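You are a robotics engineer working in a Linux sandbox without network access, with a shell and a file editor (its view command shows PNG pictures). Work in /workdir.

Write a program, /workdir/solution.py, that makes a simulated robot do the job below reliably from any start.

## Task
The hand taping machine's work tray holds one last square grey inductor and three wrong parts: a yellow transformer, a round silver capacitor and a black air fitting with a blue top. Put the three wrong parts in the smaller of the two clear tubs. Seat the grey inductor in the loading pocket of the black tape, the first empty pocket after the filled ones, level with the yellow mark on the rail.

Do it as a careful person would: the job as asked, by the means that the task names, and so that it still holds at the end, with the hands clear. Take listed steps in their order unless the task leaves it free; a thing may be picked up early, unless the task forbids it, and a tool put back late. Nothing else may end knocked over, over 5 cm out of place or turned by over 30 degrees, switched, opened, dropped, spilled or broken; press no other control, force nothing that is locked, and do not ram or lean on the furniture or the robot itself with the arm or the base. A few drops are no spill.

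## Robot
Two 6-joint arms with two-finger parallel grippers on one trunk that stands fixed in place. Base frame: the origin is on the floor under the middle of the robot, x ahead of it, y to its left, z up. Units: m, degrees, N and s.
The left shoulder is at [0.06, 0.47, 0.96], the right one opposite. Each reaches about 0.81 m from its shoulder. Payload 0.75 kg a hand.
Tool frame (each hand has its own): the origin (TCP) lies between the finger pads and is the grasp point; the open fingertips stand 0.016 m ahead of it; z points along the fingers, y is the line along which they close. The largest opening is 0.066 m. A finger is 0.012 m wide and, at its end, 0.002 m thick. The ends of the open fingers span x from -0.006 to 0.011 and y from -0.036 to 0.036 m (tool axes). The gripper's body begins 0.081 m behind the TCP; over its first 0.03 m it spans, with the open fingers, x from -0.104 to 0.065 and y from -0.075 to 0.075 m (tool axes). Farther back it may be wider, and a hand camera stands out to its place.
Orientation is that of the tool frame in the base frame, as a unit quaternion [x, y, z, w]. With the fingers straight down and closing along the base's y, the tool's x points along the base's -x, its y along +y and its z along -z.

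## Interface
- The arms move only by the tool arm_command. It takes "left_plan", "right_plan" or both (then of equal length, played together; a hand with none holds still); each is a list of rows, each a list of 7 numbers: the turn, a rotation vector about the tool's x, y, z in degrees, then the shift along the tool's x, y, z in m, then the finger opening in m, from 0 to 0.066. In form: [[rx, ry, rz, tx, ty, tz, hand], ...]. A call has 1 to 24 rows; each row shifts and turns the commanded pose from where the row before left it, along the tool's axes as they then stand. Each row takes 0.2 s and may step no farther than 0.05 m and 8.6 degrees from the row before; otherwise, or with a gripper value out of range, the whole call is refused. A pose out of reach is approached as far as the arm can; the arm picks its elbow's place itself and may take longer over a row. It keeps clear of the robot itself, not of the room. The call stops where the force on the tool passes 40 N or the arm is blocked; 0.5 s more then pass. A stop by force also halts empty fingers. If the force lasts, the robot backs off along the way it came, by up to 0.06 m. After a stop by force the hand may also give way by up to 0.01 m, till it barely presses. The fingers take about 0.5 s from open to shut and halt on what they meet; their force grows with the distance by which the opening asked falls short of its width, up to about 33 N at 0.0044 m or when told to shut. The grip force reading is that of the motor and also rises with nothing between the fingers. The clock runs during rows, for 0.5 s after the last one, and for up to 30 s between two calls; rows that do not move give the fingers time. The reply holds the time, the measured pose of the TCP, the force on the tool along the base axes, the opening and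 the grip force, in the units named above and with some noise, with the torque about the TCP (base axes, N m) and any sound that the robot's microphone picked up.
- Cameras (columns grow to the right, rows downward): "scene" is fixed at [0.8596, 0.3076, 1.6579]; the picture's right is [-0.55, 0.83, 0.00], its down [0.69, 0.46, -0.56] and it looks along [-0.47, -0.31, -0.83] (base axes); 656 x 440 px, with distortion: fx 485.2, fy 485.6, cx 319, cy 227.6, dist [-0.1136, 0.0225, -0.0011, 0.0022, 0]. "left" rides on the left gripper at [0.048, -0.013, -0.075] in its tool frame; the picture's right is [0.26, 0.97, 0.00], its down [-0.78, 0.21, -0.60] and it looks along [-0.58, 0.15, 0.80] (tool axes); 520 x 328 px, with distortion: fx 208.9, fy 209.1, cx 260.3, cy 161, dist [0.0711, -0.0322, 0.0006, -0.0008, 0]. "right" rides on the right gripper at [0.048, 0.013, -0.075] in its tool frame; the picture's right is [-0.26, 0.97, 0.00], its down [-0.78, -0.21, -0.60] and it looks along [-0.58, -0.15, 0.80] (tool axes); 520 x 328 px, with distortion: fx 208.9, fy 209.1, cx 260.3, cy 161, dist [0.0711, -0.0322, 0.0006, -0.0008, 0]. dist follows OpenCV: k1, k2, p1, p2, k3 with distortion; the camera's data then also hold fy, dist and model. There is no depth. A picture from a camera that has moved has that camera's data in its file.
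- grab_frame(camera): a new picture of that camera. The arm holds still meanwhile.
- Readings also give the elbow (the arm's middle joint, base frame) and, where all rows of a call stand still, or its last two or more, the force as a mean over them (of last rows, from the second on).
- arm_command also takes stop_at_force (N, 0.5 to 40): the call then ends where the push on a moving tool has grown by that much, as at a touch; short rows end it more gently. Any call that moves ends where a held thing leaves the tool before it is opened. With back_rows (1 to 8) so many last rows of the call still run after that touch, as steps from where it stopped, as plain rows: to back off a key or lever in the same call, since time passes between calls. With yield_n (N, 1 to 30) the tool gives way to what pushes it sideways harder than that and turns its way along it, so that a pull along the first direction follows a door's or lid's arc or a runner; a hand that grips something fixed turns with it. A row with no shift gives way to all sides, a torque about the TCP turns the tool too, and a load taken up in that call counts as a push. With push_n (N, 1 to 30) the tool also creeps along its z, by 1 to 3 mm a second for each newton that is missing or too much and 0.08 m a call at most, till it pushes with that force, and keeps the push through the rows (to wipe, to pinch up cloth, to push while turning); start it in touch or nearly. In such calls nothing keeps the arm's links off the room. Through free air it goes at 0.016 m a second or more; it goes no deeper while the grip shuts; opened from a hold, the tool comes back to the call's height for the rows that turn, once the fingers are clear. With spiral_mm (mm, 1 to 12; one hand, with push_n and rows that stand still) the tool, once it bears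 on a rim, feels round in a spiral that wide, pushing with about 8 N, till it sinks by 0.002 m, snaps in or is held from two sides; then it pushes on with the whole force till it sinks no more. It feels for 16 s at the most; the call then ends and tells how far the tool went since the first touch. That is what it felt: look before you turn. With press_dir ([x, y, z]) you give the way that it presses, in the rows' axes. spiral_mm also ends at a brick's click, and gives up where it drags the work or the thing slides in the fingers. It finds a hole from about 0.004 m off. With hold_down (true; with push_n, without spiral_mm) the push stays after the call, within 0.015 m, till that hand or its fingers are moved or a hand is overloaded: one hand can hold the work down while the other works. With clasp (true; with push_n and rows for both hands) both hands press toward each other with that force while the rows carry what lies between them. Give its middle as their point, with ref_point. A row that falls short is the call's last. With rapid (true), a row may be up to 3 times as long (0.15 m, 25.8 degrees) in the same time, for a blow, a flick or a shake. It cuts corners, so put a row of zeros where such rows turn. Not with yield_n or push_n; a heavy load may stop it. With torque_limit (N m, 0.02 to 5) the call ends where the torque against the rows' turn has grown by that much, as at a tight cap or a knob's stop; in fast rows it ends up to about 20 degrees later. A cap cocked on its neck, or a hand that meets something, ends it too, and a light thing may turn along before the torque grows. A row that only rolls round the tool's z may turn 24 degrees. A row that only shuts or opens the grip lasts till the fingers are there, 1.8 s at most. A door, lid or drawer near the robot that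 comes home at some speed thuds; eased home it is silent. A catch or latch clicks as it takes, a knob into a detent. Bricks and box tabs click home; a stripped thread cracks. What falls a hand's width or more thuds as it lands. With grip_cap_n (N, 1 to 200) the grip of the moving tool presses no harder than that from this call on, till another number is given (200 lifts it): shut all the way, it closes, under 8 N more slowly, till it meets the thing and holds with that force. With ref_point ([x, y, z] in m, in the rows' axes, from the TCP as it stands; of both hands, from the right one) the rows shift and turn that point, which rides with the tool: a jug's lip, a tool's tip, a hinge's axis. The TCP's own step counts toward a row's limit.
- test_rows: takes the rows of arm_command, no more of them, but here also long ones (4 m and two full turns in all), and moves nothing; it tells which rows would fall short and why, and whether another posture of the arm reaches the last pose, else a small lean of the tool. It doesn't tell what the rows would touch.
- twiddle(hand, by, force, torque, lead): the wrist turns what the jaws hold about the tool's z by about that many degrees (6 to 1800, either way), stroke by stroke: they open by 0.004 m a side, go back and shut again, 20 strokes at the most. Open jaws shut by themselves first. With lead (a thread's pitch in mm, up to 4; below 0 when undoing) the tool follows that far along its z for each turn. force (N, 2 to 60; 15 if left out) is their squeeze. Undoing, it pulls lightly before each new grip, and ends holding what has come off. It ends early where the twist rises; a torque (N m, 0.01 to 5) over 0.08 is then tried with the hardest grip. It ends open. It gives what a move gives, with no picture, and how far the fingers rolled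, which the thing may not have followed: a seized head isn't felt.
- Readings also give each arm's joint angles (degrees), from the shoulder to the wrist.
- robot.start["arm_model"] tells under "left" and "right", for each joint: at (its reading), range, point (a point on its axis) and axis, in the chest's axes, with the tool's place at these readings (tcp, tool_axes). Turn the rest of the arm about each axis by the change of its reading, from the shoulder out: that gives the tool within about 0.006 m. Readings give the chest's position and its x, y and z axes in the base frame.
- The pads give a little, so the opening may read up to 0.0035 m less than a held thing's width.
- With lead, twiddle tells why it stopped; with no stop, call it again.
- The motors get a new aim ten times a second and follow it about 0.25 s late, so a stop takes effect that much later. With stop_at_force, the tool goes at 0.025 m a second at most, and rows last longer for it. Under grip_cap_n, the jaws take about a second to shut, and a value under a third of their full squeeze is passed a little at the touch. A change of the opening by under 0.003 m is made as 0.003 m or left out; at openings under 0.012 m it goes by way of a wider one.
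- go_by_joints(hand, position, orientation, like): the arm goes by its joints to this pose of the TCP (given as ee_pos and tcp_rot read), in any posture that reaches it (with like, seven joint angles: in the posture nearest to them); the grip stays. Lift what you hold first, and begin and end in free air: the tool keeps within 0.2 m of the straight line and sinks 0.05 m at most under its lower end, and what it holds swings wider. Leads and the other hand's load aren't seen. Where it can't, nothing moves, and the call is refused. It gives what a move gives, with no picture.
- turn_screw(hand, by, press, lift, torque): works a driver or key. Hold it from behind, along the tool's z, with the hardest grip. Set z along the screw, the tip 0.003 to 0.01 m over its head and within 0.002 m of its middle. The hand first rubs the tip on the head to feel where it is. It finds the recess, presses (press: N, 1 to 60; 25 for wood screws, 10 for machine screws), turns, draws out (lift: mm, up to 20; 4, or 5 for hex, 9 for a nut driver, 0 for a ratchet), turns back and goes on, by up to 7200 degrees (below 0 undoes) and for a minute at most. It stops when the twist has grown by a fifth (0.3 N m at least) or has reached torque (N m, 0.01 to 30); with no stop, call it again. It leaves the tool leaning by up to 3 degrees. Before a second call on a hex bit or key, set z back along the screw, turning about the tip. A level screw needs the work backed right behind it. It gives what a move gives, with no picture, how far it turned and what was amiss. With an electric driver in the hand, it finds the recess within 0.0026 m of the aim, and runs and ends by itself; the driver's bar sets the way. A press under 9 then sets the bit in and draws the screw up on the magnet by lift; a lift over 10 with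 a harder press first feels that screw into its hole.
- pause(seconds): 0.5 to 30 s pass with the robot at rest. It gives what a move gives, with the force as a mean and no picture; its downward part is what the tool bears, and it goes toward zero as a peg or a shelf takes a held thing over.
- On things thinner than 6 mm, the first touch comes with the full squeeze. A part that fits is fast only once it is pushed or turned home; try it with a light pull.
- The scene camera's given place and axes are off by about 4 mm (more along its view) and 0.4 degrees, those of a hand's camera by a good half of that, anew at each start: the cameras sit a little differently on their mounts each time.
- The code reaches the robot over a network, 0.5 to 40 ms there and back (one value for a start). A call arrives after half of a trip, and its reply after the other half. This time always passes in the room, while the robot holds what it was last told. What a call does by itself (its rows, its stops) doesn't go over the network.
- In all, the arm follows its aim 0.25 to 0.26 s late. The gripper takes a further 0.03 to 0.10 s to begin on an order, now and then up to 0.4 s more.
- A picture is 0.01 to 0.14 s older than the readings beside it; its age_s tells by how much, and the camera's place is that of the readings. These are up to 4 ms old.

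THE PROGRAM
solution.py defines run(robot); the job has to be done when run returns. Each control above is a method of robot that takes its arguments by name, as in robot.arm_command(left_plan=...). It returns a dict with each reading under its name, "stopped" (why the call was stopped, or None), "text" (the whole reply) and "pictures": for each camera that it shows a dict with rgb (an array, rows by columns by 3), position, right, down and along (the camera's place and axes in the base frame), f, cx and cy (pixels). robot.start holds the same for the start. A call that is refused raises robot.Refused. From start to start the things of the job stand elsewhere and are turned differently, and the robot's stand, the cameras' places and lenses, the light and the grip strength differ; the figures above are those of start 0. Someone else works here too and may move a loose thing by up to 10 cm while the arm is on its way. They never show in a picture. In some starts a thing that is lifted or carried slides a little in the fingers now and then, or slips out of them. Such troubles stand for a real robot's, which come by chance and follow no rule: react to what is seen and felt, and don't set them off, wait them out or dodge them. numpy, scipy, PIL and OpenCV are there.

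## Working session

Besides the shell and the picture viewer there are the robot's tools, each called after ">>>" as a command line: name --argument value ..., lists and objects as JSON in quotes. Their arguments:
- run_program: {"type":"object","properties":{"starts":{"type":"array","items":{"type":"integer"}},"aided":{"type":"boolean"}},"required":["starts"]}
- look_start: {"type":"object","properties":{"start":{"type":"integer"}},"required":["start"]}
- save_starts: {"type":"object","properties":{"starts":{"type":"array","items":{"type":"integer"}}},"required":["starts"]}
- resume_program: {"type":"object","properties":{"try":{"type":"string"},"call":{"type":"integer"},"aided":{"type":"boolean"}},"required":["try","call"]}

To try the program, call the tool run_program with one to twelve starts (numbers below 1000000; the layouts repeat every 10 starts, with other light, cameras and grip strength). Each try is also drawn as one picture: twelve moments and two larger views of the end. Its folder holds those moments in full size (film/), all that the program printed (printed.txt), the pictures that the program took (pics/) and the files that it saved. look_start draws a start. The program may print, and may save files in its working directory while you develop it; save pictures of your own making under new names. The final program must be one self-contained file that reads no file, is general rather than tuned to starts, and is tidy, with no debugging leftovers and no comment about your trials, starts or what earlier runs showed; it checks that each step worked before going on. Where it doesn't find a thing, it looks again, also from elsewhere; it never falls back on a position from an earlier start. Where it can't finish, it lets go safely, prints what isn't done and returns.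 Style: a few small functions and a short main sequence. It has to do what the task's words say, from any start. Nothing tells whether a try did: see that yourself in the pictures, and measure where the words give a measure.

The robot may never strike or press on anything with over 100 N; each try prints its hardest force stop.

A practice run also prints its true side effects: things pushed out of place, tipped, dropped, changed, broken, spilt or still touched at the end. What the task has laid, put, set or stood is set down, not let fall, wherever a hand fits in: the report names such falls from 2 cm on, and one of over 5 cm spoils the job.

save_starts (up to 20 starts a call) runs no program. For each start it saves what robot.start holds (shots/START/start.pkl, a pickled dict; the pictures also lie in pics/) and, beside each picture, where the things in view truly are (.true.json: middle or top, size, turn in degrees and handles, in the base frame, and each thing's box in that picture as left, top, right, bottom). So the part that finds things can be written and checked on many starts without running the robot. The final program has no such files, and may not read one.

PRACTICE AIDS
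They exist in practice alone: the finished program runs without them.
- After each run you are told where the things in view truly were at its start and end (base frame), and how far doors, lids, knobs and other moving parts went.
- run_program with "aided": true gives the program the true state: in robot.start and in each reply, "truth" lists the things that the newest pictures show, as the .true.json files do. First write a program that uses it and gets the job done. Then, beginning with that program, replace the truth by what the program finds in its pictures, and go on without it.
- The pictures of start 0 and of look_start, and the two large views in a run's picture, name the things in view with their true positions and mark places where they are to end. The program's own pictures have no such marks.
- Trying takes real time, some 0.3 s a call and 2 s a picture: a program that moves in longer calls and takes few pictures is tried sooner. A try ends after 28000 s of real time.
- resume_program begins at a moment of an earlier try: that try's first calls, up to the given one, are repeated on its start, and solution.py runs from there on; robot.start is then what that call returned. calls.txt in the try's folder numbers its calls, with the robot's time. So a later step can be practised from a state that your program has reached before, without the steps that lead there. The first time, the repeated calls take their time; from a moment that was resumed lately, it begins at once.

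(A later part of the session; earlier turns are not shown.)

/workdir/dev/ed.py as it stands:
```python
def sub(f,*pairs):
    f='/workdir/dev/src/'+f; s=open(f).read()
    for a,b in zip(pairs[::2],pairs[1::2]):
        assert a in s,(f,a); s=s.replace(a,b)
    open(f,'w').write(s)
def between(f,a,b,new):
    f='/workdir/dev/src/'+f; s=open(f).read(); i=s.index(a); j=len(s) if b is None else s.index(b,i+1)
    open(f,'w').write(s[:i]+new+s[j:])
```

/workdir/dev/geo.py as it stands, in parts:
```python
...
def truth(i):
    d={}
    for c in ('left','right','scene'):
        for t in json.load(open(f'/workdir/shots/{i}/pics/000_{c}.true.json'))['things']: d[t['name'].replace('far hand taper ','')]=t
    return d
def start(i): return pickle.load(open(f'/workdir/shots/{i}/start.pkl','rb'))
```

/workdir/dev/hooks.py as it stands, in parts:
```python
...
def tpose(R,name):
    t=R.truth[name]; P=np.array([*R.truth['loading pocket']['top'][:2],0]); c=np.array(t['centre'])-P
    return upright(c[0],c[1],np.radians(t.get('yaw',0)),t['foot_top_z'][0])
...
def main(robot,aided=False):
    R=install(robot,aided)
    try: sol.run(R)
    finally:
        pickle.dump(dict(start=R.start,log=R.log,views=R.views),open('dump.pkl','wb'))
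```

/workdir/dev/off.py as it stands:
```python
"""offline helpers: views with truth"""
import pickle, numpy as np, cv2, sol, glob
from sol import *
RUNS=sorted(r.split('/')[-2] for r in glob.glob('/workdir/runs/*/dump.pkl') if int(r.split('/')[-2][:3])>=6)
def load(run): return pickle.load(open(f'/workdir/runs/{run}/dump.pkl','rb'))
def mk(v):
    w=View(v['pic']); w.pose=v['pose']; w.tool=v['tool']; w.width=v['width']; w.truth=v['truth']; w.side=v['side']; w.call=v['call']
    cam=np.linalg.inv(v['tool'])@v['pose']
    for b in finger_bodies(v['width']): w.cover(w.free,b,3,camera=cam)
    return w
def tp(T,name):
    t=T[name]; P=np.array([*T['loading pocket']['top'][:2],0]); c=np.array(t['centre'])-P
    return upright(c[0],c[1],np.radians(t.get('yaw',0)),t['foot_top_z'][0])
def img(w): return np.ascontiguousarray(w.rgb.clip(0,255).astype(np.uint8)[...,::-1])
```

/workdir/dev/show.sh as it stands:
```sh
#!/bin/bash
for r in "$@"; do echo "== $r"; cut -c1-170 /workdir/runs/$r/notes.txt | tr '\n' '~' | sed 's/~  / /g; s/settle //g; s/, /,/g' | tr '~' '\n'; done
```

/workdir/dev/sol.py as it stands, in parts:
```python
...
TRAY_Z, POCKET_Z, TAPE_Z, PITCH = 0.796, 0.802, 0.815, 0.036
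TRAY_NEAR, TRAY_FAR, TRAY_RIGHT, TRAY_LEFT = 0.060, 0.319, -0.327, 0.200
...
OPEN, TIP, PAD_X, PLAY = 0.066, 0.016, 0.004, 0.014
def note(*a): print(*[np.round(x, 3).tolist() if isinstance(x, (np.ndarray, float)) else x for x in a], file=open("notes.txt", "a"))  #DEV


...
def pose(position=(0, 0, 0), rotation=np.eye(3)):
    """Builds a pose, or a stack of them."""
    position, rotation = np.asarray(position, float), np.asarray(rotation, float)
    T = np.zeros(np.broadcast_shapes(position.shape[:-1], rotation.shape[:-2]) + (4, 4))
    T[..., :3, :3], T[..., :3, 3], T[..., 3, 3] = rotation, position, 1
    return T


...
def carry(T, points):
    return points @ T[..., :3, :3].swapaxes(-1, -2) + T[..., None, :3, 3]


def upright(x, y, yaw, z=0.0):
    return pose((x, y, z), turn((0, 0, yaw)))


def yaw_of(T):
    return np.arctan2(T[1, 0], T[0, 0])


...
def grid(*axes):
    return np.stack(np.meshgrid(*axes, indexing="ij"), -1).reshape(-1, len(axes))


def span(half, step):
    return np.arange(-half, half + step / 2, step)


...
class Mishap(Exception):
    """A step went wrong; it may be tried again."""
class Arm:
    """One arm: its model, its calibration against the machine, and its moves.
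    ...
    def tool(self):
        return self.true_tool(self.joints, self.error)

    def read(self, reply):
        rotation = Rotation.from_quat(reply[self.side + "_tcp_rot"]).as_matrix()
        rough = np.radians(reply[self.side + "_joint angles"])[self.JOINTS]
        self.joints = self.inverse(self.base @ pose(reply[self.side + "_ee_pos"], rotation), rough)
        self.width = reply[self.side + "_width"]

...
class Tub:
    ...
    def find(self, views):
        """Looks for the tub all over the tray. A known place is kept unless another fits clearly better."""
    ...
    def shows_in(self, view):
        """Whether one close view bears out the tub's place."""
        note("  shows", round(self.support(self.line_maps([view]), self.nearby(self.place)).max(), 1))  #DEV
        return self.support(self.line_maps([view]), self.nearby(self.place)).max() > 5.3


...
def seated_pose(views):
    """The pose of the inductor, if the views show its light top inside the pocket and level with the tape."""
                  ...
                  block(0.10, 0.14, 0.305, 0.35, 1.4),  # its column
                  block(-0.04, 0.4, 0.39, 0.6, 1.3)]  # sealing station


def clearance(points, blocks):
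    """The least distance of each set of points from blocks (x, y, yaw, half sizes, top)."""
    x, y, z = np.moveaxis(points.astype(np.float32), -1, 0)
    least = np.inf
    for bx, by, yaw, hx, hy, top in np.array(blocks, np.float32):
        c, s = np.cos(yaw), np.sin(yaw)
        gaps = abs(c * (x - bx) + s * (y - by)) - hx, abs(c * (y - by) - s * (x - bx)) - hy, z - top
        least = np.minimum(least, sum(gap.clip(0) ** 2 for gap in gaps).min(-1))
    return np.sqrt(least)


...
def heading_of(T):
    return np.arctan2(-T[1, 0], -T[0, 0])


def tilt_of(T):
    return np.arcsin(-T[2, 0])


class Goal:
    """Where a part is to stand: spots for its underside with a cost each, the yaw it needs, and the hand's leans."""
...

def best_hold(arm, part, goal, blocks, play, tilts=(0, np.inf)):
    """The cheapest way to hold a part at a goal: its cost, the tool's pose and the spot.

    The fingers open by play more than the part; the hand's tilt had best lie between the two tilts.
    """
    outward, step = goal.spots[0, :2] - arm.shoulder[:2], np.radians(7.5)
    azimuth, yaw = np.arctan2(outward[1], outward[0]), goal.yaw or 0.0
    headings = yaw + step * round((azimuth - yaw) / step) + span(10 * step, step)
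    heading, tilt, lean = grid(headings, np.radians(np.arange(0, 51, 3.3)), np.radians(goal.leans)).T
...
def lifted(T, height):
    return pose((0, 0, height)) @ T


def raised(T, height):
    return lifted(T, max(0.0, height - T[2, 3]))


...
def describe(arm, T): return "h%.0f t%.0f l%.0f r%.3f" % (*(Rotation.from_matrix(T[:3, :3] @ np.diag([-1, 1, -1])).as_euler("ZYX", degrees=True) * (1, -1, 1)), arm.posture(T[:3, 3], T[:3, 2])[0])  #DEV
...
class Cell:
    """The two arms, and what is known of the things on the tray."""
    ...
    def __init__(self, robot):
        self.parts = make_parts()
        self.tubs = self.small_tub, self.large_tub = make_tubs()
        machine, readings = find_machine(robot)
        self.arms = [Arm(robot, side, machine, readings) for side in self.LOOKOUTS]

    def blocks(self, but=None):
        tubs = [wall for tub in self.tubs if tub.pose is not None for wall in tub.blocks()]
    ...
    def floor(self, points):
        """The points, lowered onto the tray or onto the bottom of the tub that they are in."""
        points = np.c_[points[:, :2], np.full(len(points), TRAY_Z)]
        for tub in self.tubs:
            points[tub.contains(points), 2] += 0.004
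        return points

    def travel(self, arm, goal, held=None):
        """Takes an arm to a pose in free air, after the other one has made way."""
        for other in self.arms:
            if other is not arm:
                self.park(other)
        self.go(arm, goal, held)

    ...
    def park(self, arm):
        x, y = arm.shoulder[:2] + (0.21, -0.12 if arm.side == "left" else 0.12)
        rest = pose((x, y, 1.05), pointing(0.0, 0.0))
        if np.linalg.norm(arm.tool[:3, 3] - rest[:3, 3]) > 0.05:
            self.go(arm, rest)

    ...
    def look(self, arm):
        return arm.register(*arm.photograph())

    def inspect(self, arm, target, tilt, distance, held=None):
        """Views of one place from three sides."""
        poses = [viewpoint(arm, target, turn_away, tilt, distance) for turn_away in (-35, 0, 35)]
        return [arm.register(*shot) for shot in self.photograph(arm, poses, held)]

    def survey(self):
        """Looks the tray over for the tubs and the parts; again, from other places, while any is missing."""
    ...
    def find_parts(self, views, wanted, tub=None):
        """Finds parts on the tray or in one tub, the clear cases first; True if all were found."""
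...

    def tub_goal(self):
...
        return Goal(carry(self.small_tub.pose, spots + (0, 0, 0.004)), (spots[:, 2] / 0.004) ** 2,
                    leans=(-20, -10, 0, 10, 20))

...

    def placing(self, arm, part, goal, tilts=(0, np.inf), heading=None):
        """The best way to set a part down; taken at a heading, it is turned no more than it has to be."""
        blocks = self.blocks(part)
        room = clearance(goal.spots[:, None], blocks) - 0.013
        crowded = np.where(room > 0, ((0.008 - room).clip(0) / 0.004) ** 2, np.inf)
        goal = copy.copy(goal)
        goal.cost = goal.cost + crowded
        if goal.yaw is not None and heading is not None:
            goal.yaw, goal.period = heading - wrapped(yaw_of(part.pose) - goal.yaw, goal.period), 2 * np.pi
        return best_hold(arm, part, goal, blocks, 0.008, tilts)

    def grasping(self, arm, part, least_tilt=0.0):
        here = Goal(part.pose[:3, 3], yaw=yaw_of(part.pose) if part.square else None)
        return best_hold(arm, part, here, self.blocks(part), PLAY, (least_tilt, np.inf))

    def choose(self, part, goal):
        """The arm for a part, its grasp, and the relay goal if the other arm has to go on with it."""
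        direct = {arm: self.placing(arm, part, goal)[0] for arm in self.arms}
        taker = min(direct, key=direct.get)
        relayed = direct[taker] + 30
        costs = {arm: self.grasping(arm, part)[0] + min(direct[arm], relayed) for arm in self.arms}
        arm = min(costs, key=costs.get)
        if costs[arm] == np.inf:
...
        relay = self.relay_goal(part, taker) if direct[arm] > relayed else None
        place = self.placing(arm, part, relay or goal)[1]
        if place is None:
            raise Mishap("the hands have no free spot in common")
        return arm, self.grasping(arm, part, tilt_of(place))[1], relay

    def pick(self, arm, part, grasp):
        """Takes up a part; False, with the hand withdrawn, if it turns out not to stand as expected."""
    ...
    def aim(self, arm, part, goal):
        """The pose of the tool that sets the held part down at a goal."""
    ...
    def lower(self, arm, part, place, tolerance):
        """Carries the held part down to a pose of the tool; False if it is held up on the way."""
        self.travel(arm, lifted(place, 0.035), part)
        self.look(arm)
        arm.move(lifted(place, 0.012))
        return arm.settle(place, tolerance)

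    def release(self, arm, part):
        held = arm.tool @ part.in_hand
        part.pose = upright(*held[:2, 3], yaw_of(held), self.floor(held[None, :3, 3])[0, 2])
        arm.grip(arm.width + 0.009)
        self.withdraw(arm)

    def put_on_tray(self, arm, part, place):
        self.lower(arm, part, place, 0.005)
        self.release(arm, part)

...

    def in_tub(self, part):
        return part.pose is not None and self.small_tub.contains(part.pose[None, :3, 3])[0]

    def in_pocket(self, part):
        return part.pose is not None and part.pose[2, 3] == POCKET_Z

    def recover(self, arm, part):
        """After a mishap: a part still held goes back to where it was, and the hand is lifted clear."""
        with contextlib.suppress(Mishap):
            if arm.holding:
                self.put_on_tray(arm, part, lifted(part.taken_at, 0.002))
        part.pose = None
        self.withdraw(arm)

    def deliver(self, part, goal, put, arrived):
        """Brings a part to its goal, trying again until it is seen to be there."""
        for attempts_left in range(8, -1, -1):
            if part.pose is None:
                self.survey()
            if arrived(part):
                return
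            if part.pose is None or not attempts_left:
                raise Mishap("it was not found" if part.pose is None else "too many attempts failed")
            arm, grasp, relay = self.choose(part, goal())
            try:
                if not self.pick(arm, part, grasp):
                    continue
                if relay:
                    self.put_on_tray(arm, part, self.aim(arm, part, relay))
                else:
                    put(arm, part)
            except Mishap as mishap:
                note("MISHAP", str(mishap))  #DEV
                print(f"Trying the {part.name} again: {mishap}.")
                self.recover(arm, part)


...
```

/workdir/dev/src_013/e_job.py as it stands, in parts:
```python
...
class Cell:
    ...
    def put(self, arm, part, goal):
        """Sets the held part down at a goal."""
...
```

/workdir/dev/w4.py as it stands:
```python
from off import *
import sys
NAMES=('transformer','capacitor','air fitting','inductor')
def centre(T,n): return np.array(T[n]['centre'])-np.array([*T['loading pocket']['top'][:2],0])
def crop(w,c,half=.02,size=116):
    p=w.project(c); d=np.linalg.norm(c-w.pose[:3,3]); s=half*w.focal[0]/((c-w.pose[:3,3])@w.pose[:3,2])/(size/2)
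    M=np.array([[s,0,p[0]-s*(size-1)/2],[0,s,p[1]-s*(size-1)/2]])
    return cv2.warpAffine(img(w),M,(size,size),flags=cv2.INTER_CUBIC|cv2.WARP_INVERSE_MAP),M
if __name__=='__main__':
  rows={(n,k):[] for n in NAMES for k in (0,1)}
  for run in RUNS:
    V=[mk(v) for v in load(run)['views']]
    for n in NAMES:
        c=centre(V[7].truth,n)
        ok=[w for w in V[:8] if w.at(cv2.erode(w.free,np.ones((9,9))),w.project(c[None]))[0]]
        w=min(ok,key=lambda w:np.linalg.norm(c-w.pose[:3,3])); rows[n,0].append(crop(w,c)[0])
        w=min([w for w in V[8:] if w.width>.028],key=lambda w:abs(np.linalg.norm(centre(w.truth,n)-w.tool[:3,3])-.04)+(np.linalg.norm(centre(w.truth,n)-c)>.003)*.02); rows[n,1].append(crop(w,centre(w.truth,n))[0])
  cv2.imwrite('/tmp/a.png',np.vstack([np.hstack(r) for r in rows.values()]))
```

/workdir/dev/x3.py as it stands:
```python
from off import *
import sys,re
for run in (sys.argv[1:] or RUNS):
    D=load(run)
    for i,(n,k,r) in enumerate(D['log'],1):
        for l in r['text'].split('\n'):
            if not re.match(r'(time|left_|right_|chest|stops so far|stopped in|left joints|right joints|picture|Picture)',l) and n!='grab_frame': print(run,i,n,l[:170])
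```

>>> run_program --starts '[40,32,37]' --aided true

```text
start 40: the program ran to its end; ended at 725 s after 398 calls; force stops 0; side effects: inductor tipped; picture: runs/015_start40/film.png
truly, at the start (base frame, m): transformer middle [0.495, -0.035, 0.803], turned 8.0 degrees; far hand taper reject tub middle [0.616, -0.064, 0.826], turned -106.0 degrees; capacitor middle [0.462, -0.103, 0.804], turned -44.0 degrees; air fitting middle [0.59, 0.289, 0.807], turned -19.0 degrees; inductor middle [0.542, 0.101, 0.807], turned -84.0 degrees; far hand taper loading pocket top [0.39, 0.16, 0.802], turned -90.0 degrees; far hand taper feed button middle [0.308, -0.01, 0.778], slid to -0.0 (shut 0.0, open 0.004); inductor feed tub middle [0.514, 0.16, 0.818], turned -86.0 degrees
truly, at the end (base frame, m): transformer middle [0.625, -0.079, 0.807], turned 42.0 degrees; far hand taper reject tub middle [0.616, -0.064, 0.826], turned -106.0 degrees; capacitor middle [0.643, -0.048, 0.808], turned -37.0 degrees; air fitting middle [0.611, -0.035, 0.811], turned -59.0 degrees; inductor middle [0.393, 0.152, 0.811], turned -87.0 degrees; far hand taper loading pocket top [0.39, 0.16, 0.802], turned -90.0 degrees; narrow carrier tape reel middle [0.459, -0.58, 0.828], turned 90.0 degrees; far hand taper supply spindle middle [0.467, -0.58, 0.83], turned to -0.1 degrees (shut 0.0, open 360.0); inductor feed tub middle [0.514, 0.16, 0.818], turned -86.0 degrees; far hand taper feed button middle [0.308, -0.01, 0.778], slid to -0.0 (shut 0.0, open 0.004)
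truly, parts that move: far hand taper feed button slides from 0 (shut) to 4 (open) mm: -0 at the start, -0 to -0 on the way, -0 at the end; far hand taper supply spindle turns from 0 (shut) to 360 (open) degrees: -0.1 at the start, -0.1 to -0.1 on the way, -0.1 at the end; far hand taper sealing head slides from 0 (shut) to 11 (open) mm: -0 at the start, -0 to -0 on the way, -0 at the end; far hand taper heat dial turns from 0 (shut) to 210 (open) degrees: 140 at the start, 140 to 140 on the way, 140 at the end; far hand taper power switch turns from -25 (shut) to 25 (open) degrees: 25 at the start, 25 to 25 on the way, 25 at the end; far hand taper emergency stop button slides from 0 (shut) to 12 (open) mm: 0 at the start, 0 to 0 on the way, 0 at the end
Trying the air fitting again: the fingers are empty.
Trying the inductor again: the fingers are empty.
A step was given up: it was not found.
Not done: the inductor was not seen seated in the loading pocket.

start 32: the program ran to its end; ended at 493 s after 291 calls; force stops 0; side effects: inductor tipped; picture: runs/015_start32/film.png
truly, at the start (base frame, m): transformer middle [0.494, -0.148, 0.803], turned -127.0 degrees; far hand taper reject tub middle [0.611, -0.136, 0.826], turned 171.0 degrees; capacitor middle [0.462, -0.105, 0.804], turned 113.0 degrees; air fitting middle [0.555, 0.247, 0.807], turned -68.0 degrees; inductor middle [0.542, 0.052, 0.807], turned -84.0 degrees; far hand taper loading pocket top [0.39, 0.11, 0.802], turned -90.0 degrees; far hand taper feed button middle [0.308, -0.06, 0.778], slid to -0.0 (shut 0.0, open 0.004); inductor feed tub middle [0.513, 0.11, 0.818], turned -86.0 degrees
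truly, at the end (base frame, m): transformer middle [0.607, -0.114, 0.807], turned -37.0 degrees; far hand taper reject tub middle [0.611, -0.136, 0.826], turned 171.0 degrees; capacitor middle [0.595, -0.144, 0.808], turned 156.0 degrees; air fitting middle [0.664, -0.129, 0.808], turned -57.0 degrees; inductor middle [0.393, 0.107, 0.811], turned -25.0 degrees; far hand taper loading pocket top [0.39, 0.11, 0.802], turned -90.0 degrees; narrow carrier tape reel middle [0.459, -0.63, 0.828], turned 90.0 degrees; far hand taper supply spindle middle [0.468, -0.63, 0.83], turned to -0.1 degrees (shut 0.0, open 360.0); far hand taper feed button middle [0.308, -0.06, 0.778], slid to -0.0 (shut 0.0, open 0.004); inductor feed tub middle [0.513, 0.11, 0.818], turned -86.0 degrees
truly, parts that move: far hand taper feed button slides from 0 (shut) to 4 (open) mm: -0 at the start, -0 to -0 on the way, -0 at the end; far hand taper supply spindle turns from 0 (shut) to 360 (open) degrees: -0.1 at the start, -0.1 to -0.1 on the way, -0.1 at the end; far hand taper sealing head slides from 0 (shut) to 11 (open) mm: -0 at the start, -0 to -0 on the way, -0 at the end; far hand taper heat dial turns from 0 (shut) to 210 (open) degrees: 140 at the start, 140 to 140 on the way, 140 at the end
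Trying the air fitting again: the fingers are empty.
Trying the inductor again: the fingers are empty.
A step was given up: the hands cannot reach it or its goal.
Not done: the inductor was not seen seated in the loading pocket.

start 37: the program ran to its end; ended at 728 s after 397 calls; force stops 0; side effects: inductor tipped; picture: runs/015_start37/film.png
truly, at the start (base frame, m): transformer middle [0.516, -0.004, 0.803], turned -81.0 degrees; far hand taper reject tub middle [0.606, -0.065, 0.826], turned -93.0 degrees; capacitor middle [0.467, -0.079, 0.804], turned -70.0 degrees; air fitting middle [0.576, 0.291, 0.807], turned 64.0 degrees; inductor middle [0.55, 0.102, 0.807], turned -84.0 degrees; far hand taper loading pocket top [0.39, 0.16, 0.802], turned -90.0 degrees; far hand taper feed button middle [0.308, -0.01, 0.778], slid to -0.0 (shut 0.0, open 0.004); inductor feed tub middle [0.521, 0.16, 0.818], turned -86.0 degrees
truly, at the end (base frame, m): transformer middle [0.622, -0.057, 0.807], turned -82.0 degrees; far hand taper reject tub middle [0.606, -0.065, 0.826], turned -93.0 degrees; capacitor middle [0.621, -0.01, 0.808], turned -46.0 degrees; air fitting middle [0.57, -0.057, 0.811], turned -60.0 degrees; inductor middle [0.387, 0.154, 0.811], turned -99.0 degrees; far hand taper loading pocket top [0.39, 0.16, 0.802], turned -90.0 degrees; narrow carrier tape reel middle [0.459, -0.58, 0.828], turned 90.0 degrees; far hand taper supply spindle middle [0.468, -0.58, 0.83], turned to -0.1 degrees (shut 0.0, open 360.0); inductor feed tub middle [0.521, 0.16, 0.818], turned -86.0 degrees; far hand taper feed button middle [0.308, -0.01, 0.778], slid to -0.0 (shut 0.0, open 0.004)
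truly, parts that move: far hand taper feed button slides from 0 (shut) to 4 (open) mm: -0 at the start, -0 to -0 on the way, -0 at the end; far hand taper supply spindle turns from 0 (shut) to 360 (open) degrees: -0.1 at the start, -0.1 to -0.1 on the way, -0.1 at the end; far hand taper sealing head slides from 0 (shut) to 11 (open) mm: -0 at the start, -0 to -0 on the way, -0 at the end; far hand taper heat dial turns from 0 (shut) to 210 (open) degrees: 140 at the start, 140 to 140 on the way, 140 at the end; far hand taper power switch turns from -25 (shut) to 25 (open) degrees: 25 at the start, 25 to 25 on the way, 25 at the end; far hand taper emergency stop button slides from 0 (shut) to 12 (open) mm: 0 at the start, 0 to 0 on the way, 0 at the end
Trying the air fitting again: the fingers are empty.
Trying the inductor again: the fingers are empty.
A step was given up: it was not found.
Not done: the inductor was not seen seated in the loading pocket.
```

```bash
cd /workdir/dev; for r in 015_start40 015_start32 015_start37; do ./show.sh $r | sed -n '/^pick.*inductor/,$p' | cut -c1-420 | head -14; echo ------; done; python3 x3.py 015_start40 015_start32 015_start37 | cut -c1-150
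```

```text
pick left inductor h-78 t17 l0 r0.567 see ind r0 s0.89 [0.151,-0.057] 8 err(-1.0,2.0,2) [1.4,0.3,2.6] see ind r0 s0.86 [0.152,-0.057] 10 err(-0.5,1.5,4) [-1.9,1.4,-0.4] gripped 16.8
put left inductor [0.0,0.0,0.806] cost 3.584 h-90 t16 l0 r0.419
FAULT drop inductor [0.149,-0.058,0.848]
FAULT rim
MISHAP the fingers are empty small tub 42.0 46.1 err(1.0,-1.0,-1) large tub 35.0 38.5 err(2.0,1.0,-0) see ind r0 s0.94 [0.155,-0.056] 24 err(1.5,1.0,-2)
pick left inductor h-58 t33 l0 r0.504 see ind r0 s0.79 [0.153,-0.055] 30 err(-0.5,1.5,4) [-2.8,0.5,-0.2] see ind r0 s0.75 [0.153,-0.055] 28 err(-0.5,1.5,2) [-1.3,1.4,-3.0] [1.7,1.7,-0.5] gripped 17.0
put left inductor [0.0,0.0,0.806] cost 6.497 h-90 t26 l0 r0.398
FAULT rim [1.4,-0.5,2.9] [1.6,-1.2,2.8] [1.8,-1.5,2.5] seated 0.56 [0.003,-0.009,0.82] 0 small tub 42.0 46.1 err(1.0,0.0,-0) large tub 34.9 37.1 err(1.0,1.0,1) see ind r1 s0.30 [0.061,0.002] 101 err(57.5,9.5,8 LYING) see ind r1 s0.19 [0.057,0.077] 108 err(53.5,84.5,15 LYING) see ind r1 s0.16 [0.308,0.085] 0 err(305.0,92.5,-3 LYING) see ind r1 s0.28 [0.075,-0.086] 92 err(71.5,-78.0,-1 LYING) see ind r3 s0.18 [0.21,-0.
------
pick left inductor h-76 t26 l-0 r0.568 see ind r0 s0.85 [0.152,-0.058] 9 err(-0.5,-0.5,3) [-0.1,-1.3,1.6] see ind r0 s0.82 [0.152,-0.058] 5 err(0.0,0.0,-1) [-0.7,-0.4,-1.1] gripped 17.0
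put left inductor [0.0,0.0,0.806] cost 4.624 h-90 t23 l0 r0.435
FAULT drop inductor [0.151,-0.055,0.849]
FAULT rim
MISHAP the fingers are empty small tub 37.3 40.7 err(1.0,0.0,0) large tub 35.7 38.0 err(2.0,0.0,-0) see ind r0 s0.86 [0.152,-0.055] 17 err(1.5,0.5,1)
pick left inductor h-65 t33 l0 r0.536 see ind r0 s0.81 [0.15,-0.055] 19 err(-0.5,0.5,3) [-1.4,-4.2,2.0] see ind r0 s0.74 [0.15,-0.055] 19 err(0.0,0.5,3) [-0.0,0.2,-0.2] gripped 17.0
put left inductor [0.0,0.0,0.806] cost 6.483 h-90 t26 l0 r0.427
FAULT rim [0.3,-0.6,3.5] [0.6,-1.3,3.1] [0.7,-1.6,3.0] seated 0.61 [0.002,-0.0,0.821] 8 small tub 37.0 40.4 err(1.0,0.0,0) large tub 35.3 37.0 err(2.0,0.0,-0) see ind r1 s0.30 [0.06,0.002] 99 err(57.0,5.0,34 LYING) see ind r1 s0.22 [0.056,0.043] 109 err(53.0,46.0,44 LYING) see ind r1 s0.20 [0.307,-0.318] 100 err(304.0,-314.5,35 LYING) see ind r1 s0.14 [0.306,-0.202] 66 err(302.5,-199.0,1 LYING) see ind r1 s0.17 [0.30
------
pick left inductor h-70 t40 l0 r0.509 see ind r0 s0.75 [0.16,-0.055] 9 err(0.0,2.5,3) [1.2,-0.8,1.6] see ind r0 s0.67 [0.159,-0.056] 9 err(-1.0,1.5,3) [0.4,-0.5,-0.9] gripped 16.9
put left inductor [0.0,0.0,0.806] cost 10.108 h-90 t30 l-0 r0.392
FAULT drop inductor [0.158,-0.052,0.846]
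FAULT rim
MISHAP the fingers are empty small tub 36.8 40.2 err(1.0,0.0,0) large tub 41.2 45.3 err(1.0,1.0,-0) see ind r0 s0.86 [0.16,-0.051] 30 err(1.5,0.5,-5)
pick left inductor h-52 t30 l0 r0.512 see ind r0 s0.85 [0.158,-0.05] 36 err(-0.5,2.0,1) [-0.0,-0.2,-1.4] see ind r0 s0.72 [0.158,-0.05] 38 err(-0.5,1.5,3) [0.4,0.1,-0.1] gripped 16.9
put left inductor [0.0,0.0,0.806] cost 5.43 h-90 t26 l0 r0.399
FAULT rim [1.4,-0.7,4.9] [2.0,-1.9,4.4] [2.1,-2.1,4.2] seated 0.61 [-0.004,-0.003,0.823] 0 small tub 37.6 41.0 err(1.0,0.0,0) large tub 41.0 45.1 err(1.0,1.0,-0) see ind r1 s0.07 [0.23,-0.329] 165 err(233.0,-323.0,-6 LYING) see ind r0 s0.17 [0.064,0.012] 83 err(67.0,17.5,2 LYING) see ind r1 s0.19 [0.064,0.012] 95 err(67.0,18.0,14 LYING) see ind r3 s0.15 [0.061,0.081] -2 err(63.5,86.5,7 LYING) see ind r3 s0.07 [0.062,
------
```

```bash
cd /workdir/dev; cat > y1.py <<'EOF'
from w4 import *
np.set_printoptions(precision=1,suppress=True,linewidth=200)
runs=[r for r in RUNS if r>='013']
ims=[];full=[]
for run in runs:
    D=load(run)
    vs=[v for v in D['views'] if v['opening']==0 and np.linalg.norm(v['tool'][:2,3])<.03]
    for v in vs[-1:]:
        w=mk(v); c=centre(v['truth'],'inductor'); end=centre(D['views'][-1]['truth'],'inductor')
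        im=crop(w,w.tool[:3,3]+.008*w.tool[:3,2],.03,220)[0]
        t=np.degrees(tilt_of(w.tool))
        cv2.putText(im,'%s t%.0f'%(run[9:],t),(2,12),0,.42,(0,0,255),1); ims.append(im); full.append(img(w))
        print(run,v['call'],'t%.0f'%t,'part',c*1e3,'tilt',v['truth']['inductor'].get('tilt'),'inhand',(v['tool'][:3,:3].T@(c-v['tool'][:3,3]))*1e3,'end',end*1e3)
ims=ims[:12]
while len(ims)%6: ims.append(ims[0]*0)
top=np.vstack([np.hstack(ims[i:i+6]) for i in range(0,len(ims),6)])
bot=np.hstack([full[-4],full[-2]]); bot=cv2.resize(bot,(top.shape[1],bot.shape[0]*top.shape[1]//bot.shape[1]))
cv2.imwrite('/tmp/a.png',np.vstack([top,bot]))
EOF
python3 y1.py
```

```text
013_start22 170 t26 part [  1.  -2. 815.] tilt 4 inhand [ 5.4 -0.4 16.6] end [  2.   0. 809.]
013_start23 170 t27 part [ -1.  -4. 812.] tilt 3 inhand [ 3.1 -0.5 17.1] end [  0.  -2. 809.]
013_start24 485 t26 part [ -3.   0. 815.] tilt 3 inhand [ 7.6 -0.8 14.7] end [ -3.   4. 809.]
013_start25 167 t30 part [  2.  -4. 814.] tilt 3 inhand [-1.  -0.5 16.6] end [  0.  -3. 809.]
013_start26 168 t27 part [ -2.  -2. 813.] tilt 4 inhand [ 5.5 -0.7 16.9] end [  0.   1. 809.]
013_start27 172 t23 part [  0.  -2. 813.] tilt 3 inhand [ 2.7 -0.2 15.5] end [  0.   0. 809.]
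013_start28 171 t37 part [ -1.  -6. 814.] tilt 13 inhand [ 5.  -0.  17.8] end [ -3.  -2. 809.]
013_start29 172 t24 part [ -1.  -4. 816.] tilt 3 inhand [ 4.  -1.  18.4] end [  0.   1. 809.]
014_start30 235 t-0 part [  1.  -1. 847.] tilt 0 inhand [ 1.9 -0.9 14.9] end [  0.   1. 809.]
014_start31 130 t29 part [ -1.  -3. 845.] tilt 7 inhand [ 5.6 -0.5 18.9] end [  0.  -1. 809.]
014_start33 155 t30 part [ -1.  -4. 847.] tilt 7 inhand [ 7.6 -0.3 16.2] end [ -2.  -2. 809.]
014_start34 193 t30 part [ -4.  -4. 845.] tilt 7 inhand [ 5.8 -0.1 20.6] end [ -1.  -5. 809.]
014_start38 235 t37 part [ -2.  -9. 847.] tilt 10 inhand [ 6.8 -0.8 24.3] end [ -1.  -4. 809.]
015_start32 242 t26 part [  0.  13. 849.] tilt 7 inhand [ 5.1 -1.2 14.8] end [  3.  -3. 811.]
015_start37 284 t27 part [ -2.  11. 846.] tilt 4 inhand [ 6.2 -0.5 16.5] end [ -3.  -6. 811.]
015_start40 283 t26 part [  0.  11. 849.] tilt 7 inhand [ 5.7 -0.8 16.4] end [  3.  -8. 811.]
```

View /tmp/a.png

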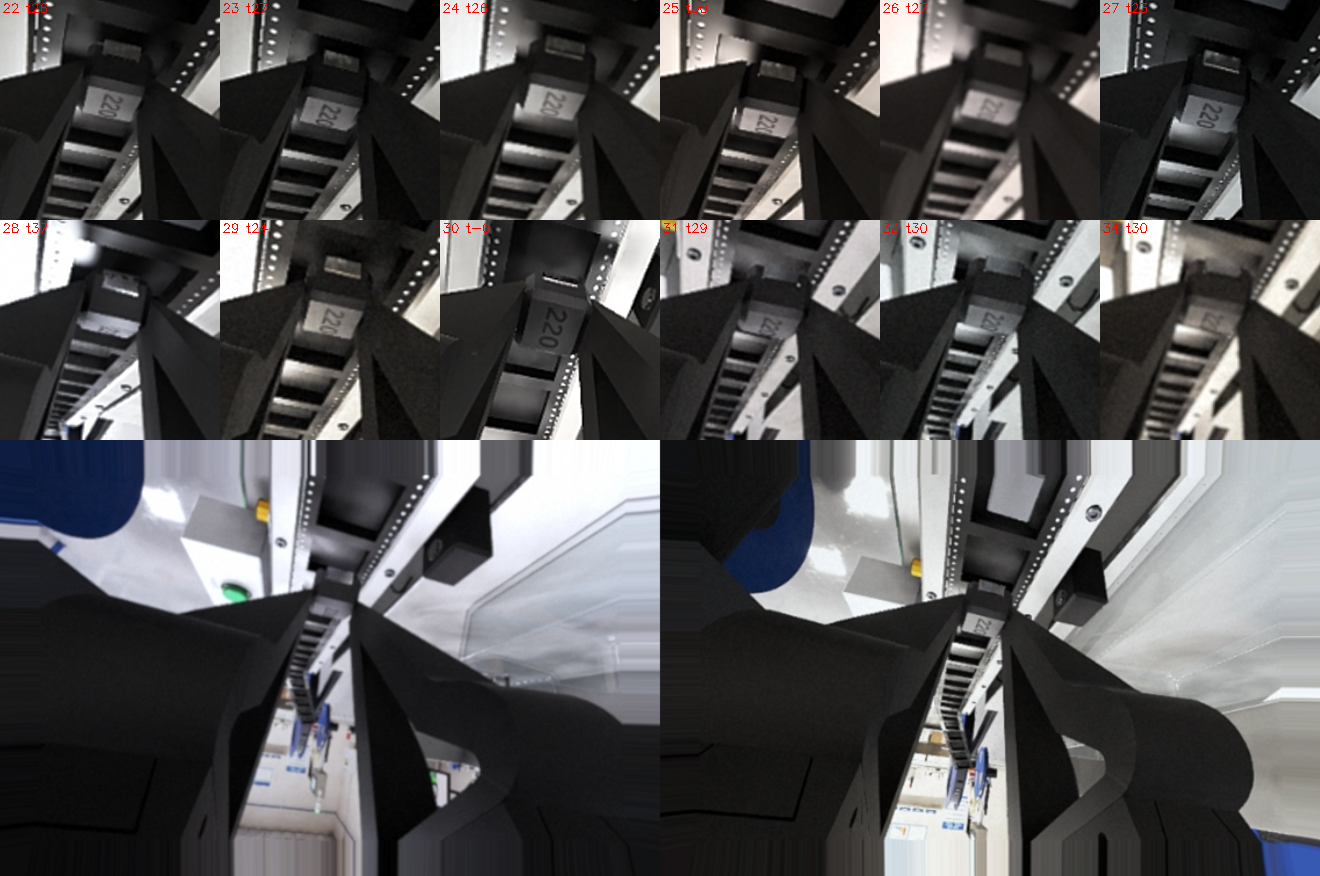

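```bash
cd /workdir/dev; python3 - <<'EOF'
import sys; sys.path.insert(0,'/workdir/dev')
from ed import *
between('e_job.py','    def tub_goal(self):','    def placing(','''    def tub_goal(self, part):
        spots = grid(span(0.056, 0.007), span(0.035, 0.007), (0.003, 0.009, 0.014, 0.019, 0.028, 0.04))
        return Goal(carry(self.small_tub.pose, spots + (0, 0, 0.004)), (spots[:, 2] / 0.004) ** 2,
                    leans=(-20, -10, 0, 10, 20))

    def pocket_goal(self, part):
        return Goal((0, 0, POCKET_Z + 0.004), yaw=0.0)

    def relay_goal(self, part, giver, taker, tilts=ANY_TILT):
        """Free spots within reach of giver and taker, each with what it costs the taker to go on from it."""
        blocks = self.blocks(part)
        spots = self.floor(grid(np.arange(TRAY_NEAR + 0.02, TRAY_FAR, 0.015),
                                np.arange(TRAY_RIGHT + 0.03, TRAY_LEFT, 0.015)))
        spots = spots[np.argsort(sum(np.linalg.norm(spots - arm.shoulder, axis=1) ** 4 for arm in (giver, taker)))]
        spots = spots[clearance(spots[:, None], blocks) > 0.025][:50]
        onward = [best_hold(taker, part, Goal(spot), blocks, PLAY, tilts)[0] for spot in spots]
        near_edge = ((TRAY_NEAR + 0.06 - spots[:, 0]).clip(0) / 0.02) ** 2
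        return Goal(spots + (0, 0, 0.002), onward + near_edge)

    def handy_goal(self, part):
        """Spots where a part can be taken from straight above, which puts it in the fingers most exactly."""
        return self.relay_goal(part, self.loader, self.loader, (0, 0))

''')
sub('e_job.py',
'def placing(self, arm, part, goal, tilts=(0, np.inf), heading=None):','def placing(self, arm, part, goal, tilts=ANY_TILT, heading=None):',
'self.relay_goal(part, taker) if','self.relay_goal(part, arm, taker) if',
'''        self.arms = [Arm(robot, side, machine, readings) for side in self.LOOKOUTS]
''','''        self.arms = [Arm(robot, side, machine, readings) for side in self.LOOKOUTS]
        self.loader = min(self.arms, key=lambda arm: np.linalg.norm(arm.shoulder[:2]))
''',
'''            raise Mishap("the hands cannot reach it or its goal")''','''            raise Mishap("the hands cannot reach it or its goal")''',
)
between('e_job.py','    def put_on_tray(','    def in_tub(','''    def put_on_tray(self, arm, part, goal):
        self.lower(arm, part, self.aim(arm, part, goal), 0.005)
        self.release(arm, part)

    def put_in_tub(self, arm, part, goal):
        """Sets the held part down in the small tub, and looks for all that should be in there."""
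        tub, place = self.small_tub, self.aim(arm, part, goal)
        self.travel(arm, raised(place, tub.top + 0.05), part)
        if not tub.shows_in(self.look(arm)):
            tub.find(self.inspect(arm, tub.pose[:3, 3], 18, 0.26, part))
            place = self.aim(arm, part, self.tub_goal(part))
        self.lower(arm, part, place, 0.008)
        self.release(arm, part)
        expected, views = [*filter(self.in_tub, self.parts)], self.inspect(arm, tub.pose[:3, 3], 18, 0.26)
        tub.find(views)
        self.find_parts(views, expected, tub)

    def put_in_pocket(self, arm, part, goal):
        """Seats the held part, feeling round for the pocket if it catches on the rim, and looks how it sits."""
        place = self.aim(arm, part, goal)
        shifts = 0.004 * np.array([(0, 0, 0), (0, 0, 0), (0, 1, 0), (0, -1, 0), (1, 0, 0), (-1, 0, 0)])
        if not any(self.lower(arm, part, pose(shift) @ place, 0.003) for shift in shifts):
            raise Mishap("it does not go into the pocket")
        self.release(arm, part)
        part.pose = seated_pose(self.inspect(arm, np.array([0, 0, TAPE_Z]), 25, 0.17))

    def is_handy(self, part):
        grasp = self.grasping(self.loader, part)[1] if part.pose is not None else None
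        return grasp is not None and tilt_of(grasp) < np.radians(15)

''')
sub('e_job.py',
'''                self.put_on_tray(arm, part, lifted(part.taken_at, 0.002))
''','''                self.lower(arm, part, lifted(part.taken_at, 0.002), 0.005)
                self.release(arm, part)
''')
between('e_job.py','    def deliver(',None,'''    def deliver(self, part, make_goal, put, arrived):
        """Brings a part to its goal, trying again until it is seen to be there."""
        for attempts_left in range(8, -1, -1):
            if part.pose is None:
                self.survey()
            if arrived(part):
                return
            if part.pose is None or not attempts_left:
                raise Mishap("it was not found" if part.pose is None else "too many attempts failed")
            goal = make_goal(part)
            arm, grasp, relay = self.choose(part, goal)
            try:
                if not self.pick(arm, part, grasp):
                    continue
                if relay:
                    self.put_on_tray(arm, part, relay)
                else:
                    put(arm, part, goal)
            except Mishap as mishap:
                note("MISHAP", str(mishap))  #DEV
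                print(f"Trying the {part.name} again: {mishap}.")
                self.recover(arm, part)


@contextlib.contextmanager
def attempt(step):
    """Runs a step of the job, and says so if it has to be given up."""
    try:
        yield
    except Mishap as mishap:
        print(f"Gave up {step}: {mishap}.")


def run(robot):
    try:
        cell = Cell(robot)
        cell.survey()
    except Mishap as mishap:
        print(f"Not done: no part was moved, as {mishap}.")
        return
    *wrong_parts, inductor = cell.parts
    for part in wrong_parts * 2:
        with attempt(f"putting the {part.name} in the small tub"):
            cell.deliver(part, cell.tub_goal, cell.put_in_tub, cell.in_tub)
    with attempt("bringing the inductor within easy reach"):
        cell.deliver(inductor, cell.handy_goal, cell.put_on_tray, cell.is_handy)
    with attempt("seating the inductor"):
        cell.deliver(inductor, cell.pocket_goal, cell.put_in_pocket, cell.in_pocket)
    for arm in cell.arms:
        with attempt(f"parking the {arm.side} arm"):
            cell.park(arm)
    for part in itertools.filterfalse(cell.in_tub, wrong_parts):
        print(f"Not done: the {part.name} was not seen in the small tub.")
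    if not cell.in_pocket(inductor):
        print("Not done: the inductor was not seen seated in the loading pocket.")
''')
sub('d_plan.py','def best_hold(arm, part, goal, blocks, play, tilts=(0, np.inf)):','def best_hold(arm, part, goal, blocks, play, tilts=ANY_TILT):',
'''

def clearance(points''','''ANY_TILT = (0, np.inf)


def clearance(points''')
EOF
python3 - <<'EOF'
s=open('/workdir/dev/src/d_plan.py').read()
i=s.index('# sealing station'); print(repr(s[i:i+80]))
EOF
python3 build.py
cat > u7b.py <<'EOF'
from sol import *
import geo,hooks,time,sol,sys,multiprocessing as mp
class Fk:
    Refused=Exception
    def __init__(s,st): s.start=st
def work(i):
    st=geo.start(i%10); T=geo.truth(i%10); R=Fk(st); R.truth=T; P=np.array(T['loading pocket']['top'])
    sol.locate_machine=lambda v: upright(P[0],P[1],0)
    c=Cell(R); c.small_tub.pose=hooks.tpose(R,'reject tub'); c.large_tub.pose=hooks.tpose(R,'inductor feed tub')
    p=c.parts[3]; p.pose=hooks.tpose(R,p.name); out=[]; t=time.time()
    for leg in range(4):
        last=c.is_handy(p); g0=c.pocket_goal(p) if last else c.handy_goal(p)
        arm,G,g=c.choose(p,g0); tilt=tilt_of(G); l,Q,spot=c.placing(arm,p,g or g0,(tilt,tilt),heading_of(G))
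        p.pose=upright(*spot[:2],yaw_of(p.pose)+heading_of(Q)-heading_of(G),c.floor(spot[None])[0,2])
        out.append(f"{arm.side[0]} {describe(arm,G)} > {spot[:2].round(3)} c{l:.0f} {describe(arm,Q)}")
        if last: break
    return f'{i} '+' | '.join(out)+' %.0fs'%(time.time()-t)
if __name__=='__main__':
    with mp.Pool(2) as pool: print('\n'.join(pool.map(work,range(10),1)))
EOF
python3 u7b.py
```

```text
'# sealing station\nANY_TILT = (0, np.inf)\n\n\ndef clearance(points, blocks):\n    ""'
0 l h-76 t26 l-0 r0.541 > [0.17  0.153] c1 h0 t26 l0 r0.440 | l h-7 t-0 l0 r0.531 > [0. 0.] c1 h0 t-0 l0 r0.460 1s
1 l h-76 t26 l-0 r0.563 > [0.155 0.048] c1 h-15 t26 l0 r0.466 | l h-22 t-0 l0 r0.559 > [0. 0.] c1 h0 t-0 l0 r0.461 1s
2 l h-76 t26 l-0 r0.569 > [0.185 0.168] c1 h-7 t26 l0 r0.463 | l h-15 t-0 l0 r0.556 > [0. 0.] c1 h0 t-0 l0 r0.495 1s
3 l h-76 t26 l-0 r0.554 > [0.17  0.078] c1 h-15 t26 l0 r0.464 | l h-22 t-0 l0 r0.558 > [0. 0.] c1 h0 t-0 l0 r0.460 0s
4 l h-76 t26 l-0 r0.568 > [0.185 0.168] c1 h-7 t26 l0 r0.463 | l h-15 t-0 l0 r0.556 > [0. 0.] c1 h0 t-0 l0 r0.496 1s
5 l h-76 t26 l-0 r0.574 > [0.185 0.168] c1 h-7 t26 l0 r0.463 | l h-15 t-0 l0 r0.556 > [0. 0.] c1 h0 t-0 l0 r0.496 1s
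6 l h-69 t36 l0 r0.547 > [0.17  0.078] c3 h8 t36 l0 r0.483 | l h-7 t3 l0 r0.570 > [0. 0.] c1 h0 t3 l-0 r0.487 0s
7 l h-76 t26 l-0 r0.548 > [0.17  0.168] c1 h8 t26 l0 r0.440 | l h0 t-0 l0 r0.527 > [0. 0.] c1 h0 t-0 l0 r0.461 1s
8 l h-69 t50 l0 r0.588 > [0.11  0.198] c11 h30 t46 l0 r0.460 | l h-75 t-0 l0 r0.539 > [0. 0.] c2 h-90 t-0 l0 r0.566 0s
9 l h-69 t36 l0 r0.543 > [0.17  0.078] c3 h8 t36 l0 r0.483 | l h-7 t3 l0 r0.570 > [0. 0.] c1 h0 t3 l-0 r0.487 0s
```

```bash
cd /workdir/dev; cat > faults.py <<'EOF'
"""dev-only: injected faults, to exercise the recovery paths"""
import sol, numpy as np
from sol import *
def install(drop, rim, probe=False):
    state=dict(drop=drop,rim=list(rim))
    low=Cell.lower
    def lower(cell,arm,part,place,tol):
        if part.name in state['drop']:
            state['drop']=[n for n in state['drop'] if n!=part.name]
            note('FAULT drop',part.name,arm.tool[:3,3])
            arm.robot.arm_command(**{arm.side+'_plan':[[0]*6+[0.035]]*3})
        pocket=np.linalg.norm(place[:2,3])<.03
        if pocket and probe:
            for d in [(0,0)]+state['rim']+[(0,0)]:
                note('FAULT rim',d); ok=low(cell,arm,part,pose((*d,0))@place,tol); cell.look(arm); note('  after look',(arm.tool[:3,3]-place[:3,3]-(*d,0))*1e3)
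            state['rim']=[]; return ok
        if pocket and state['rim']:
            d=state['rim'].pop(0); note('FAULT rim',d); place=pose((*d,0))@place
        return low(cell,arm,part,place,tol)
    Cell.lower=lower
EOF
cat > /workdir/solution.py <<'EOF'
import sys; sys.path.insert(0,'/workdir/dev')
import hooks, faults
def run(robot):
    faults.install([],[(0,.010),(-.013,0),(.009,0)],True)
    hooks.main(robot)
EOF
python3 - <<'EOF'
import cv2
a=cv2.imread('/workdir/runs/014_start38/film/'+sorted(__import__('os').listdir('/workdir/runs/014_start38/film'))[0]); print(a.shape)
import glob; print(sorted(glob.glob('/workdir/runs/014_start38/film/*')))
EOF
```

```text
(400, 640, 3)
['/workdir/runs/014_start38/film/00_0s.png', '/workdir/runs/014_start38/film/01_20s.png', '/workdir/runs/014_start38/film/02_43s.png', '/workdir/runs/014_start38/film/03_86s.png', '/workdir/runs/014_start38/film/04_106s.png', '/workdir/runs/014_start38/film/05_141s.png', '/workdir/runs/014_start38/film/06_167s.png', '/workdir/runs/014_start38/film/07_208s.png', '/workdir/runs/014_start38/film/08_248s.png', '/workdir/runs/014_start38/film/09_310s.png', '/workdir/runs/014_start38/film/10_372s.png', '/workdir/runs/014_start38/film/11_433s.png']
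```

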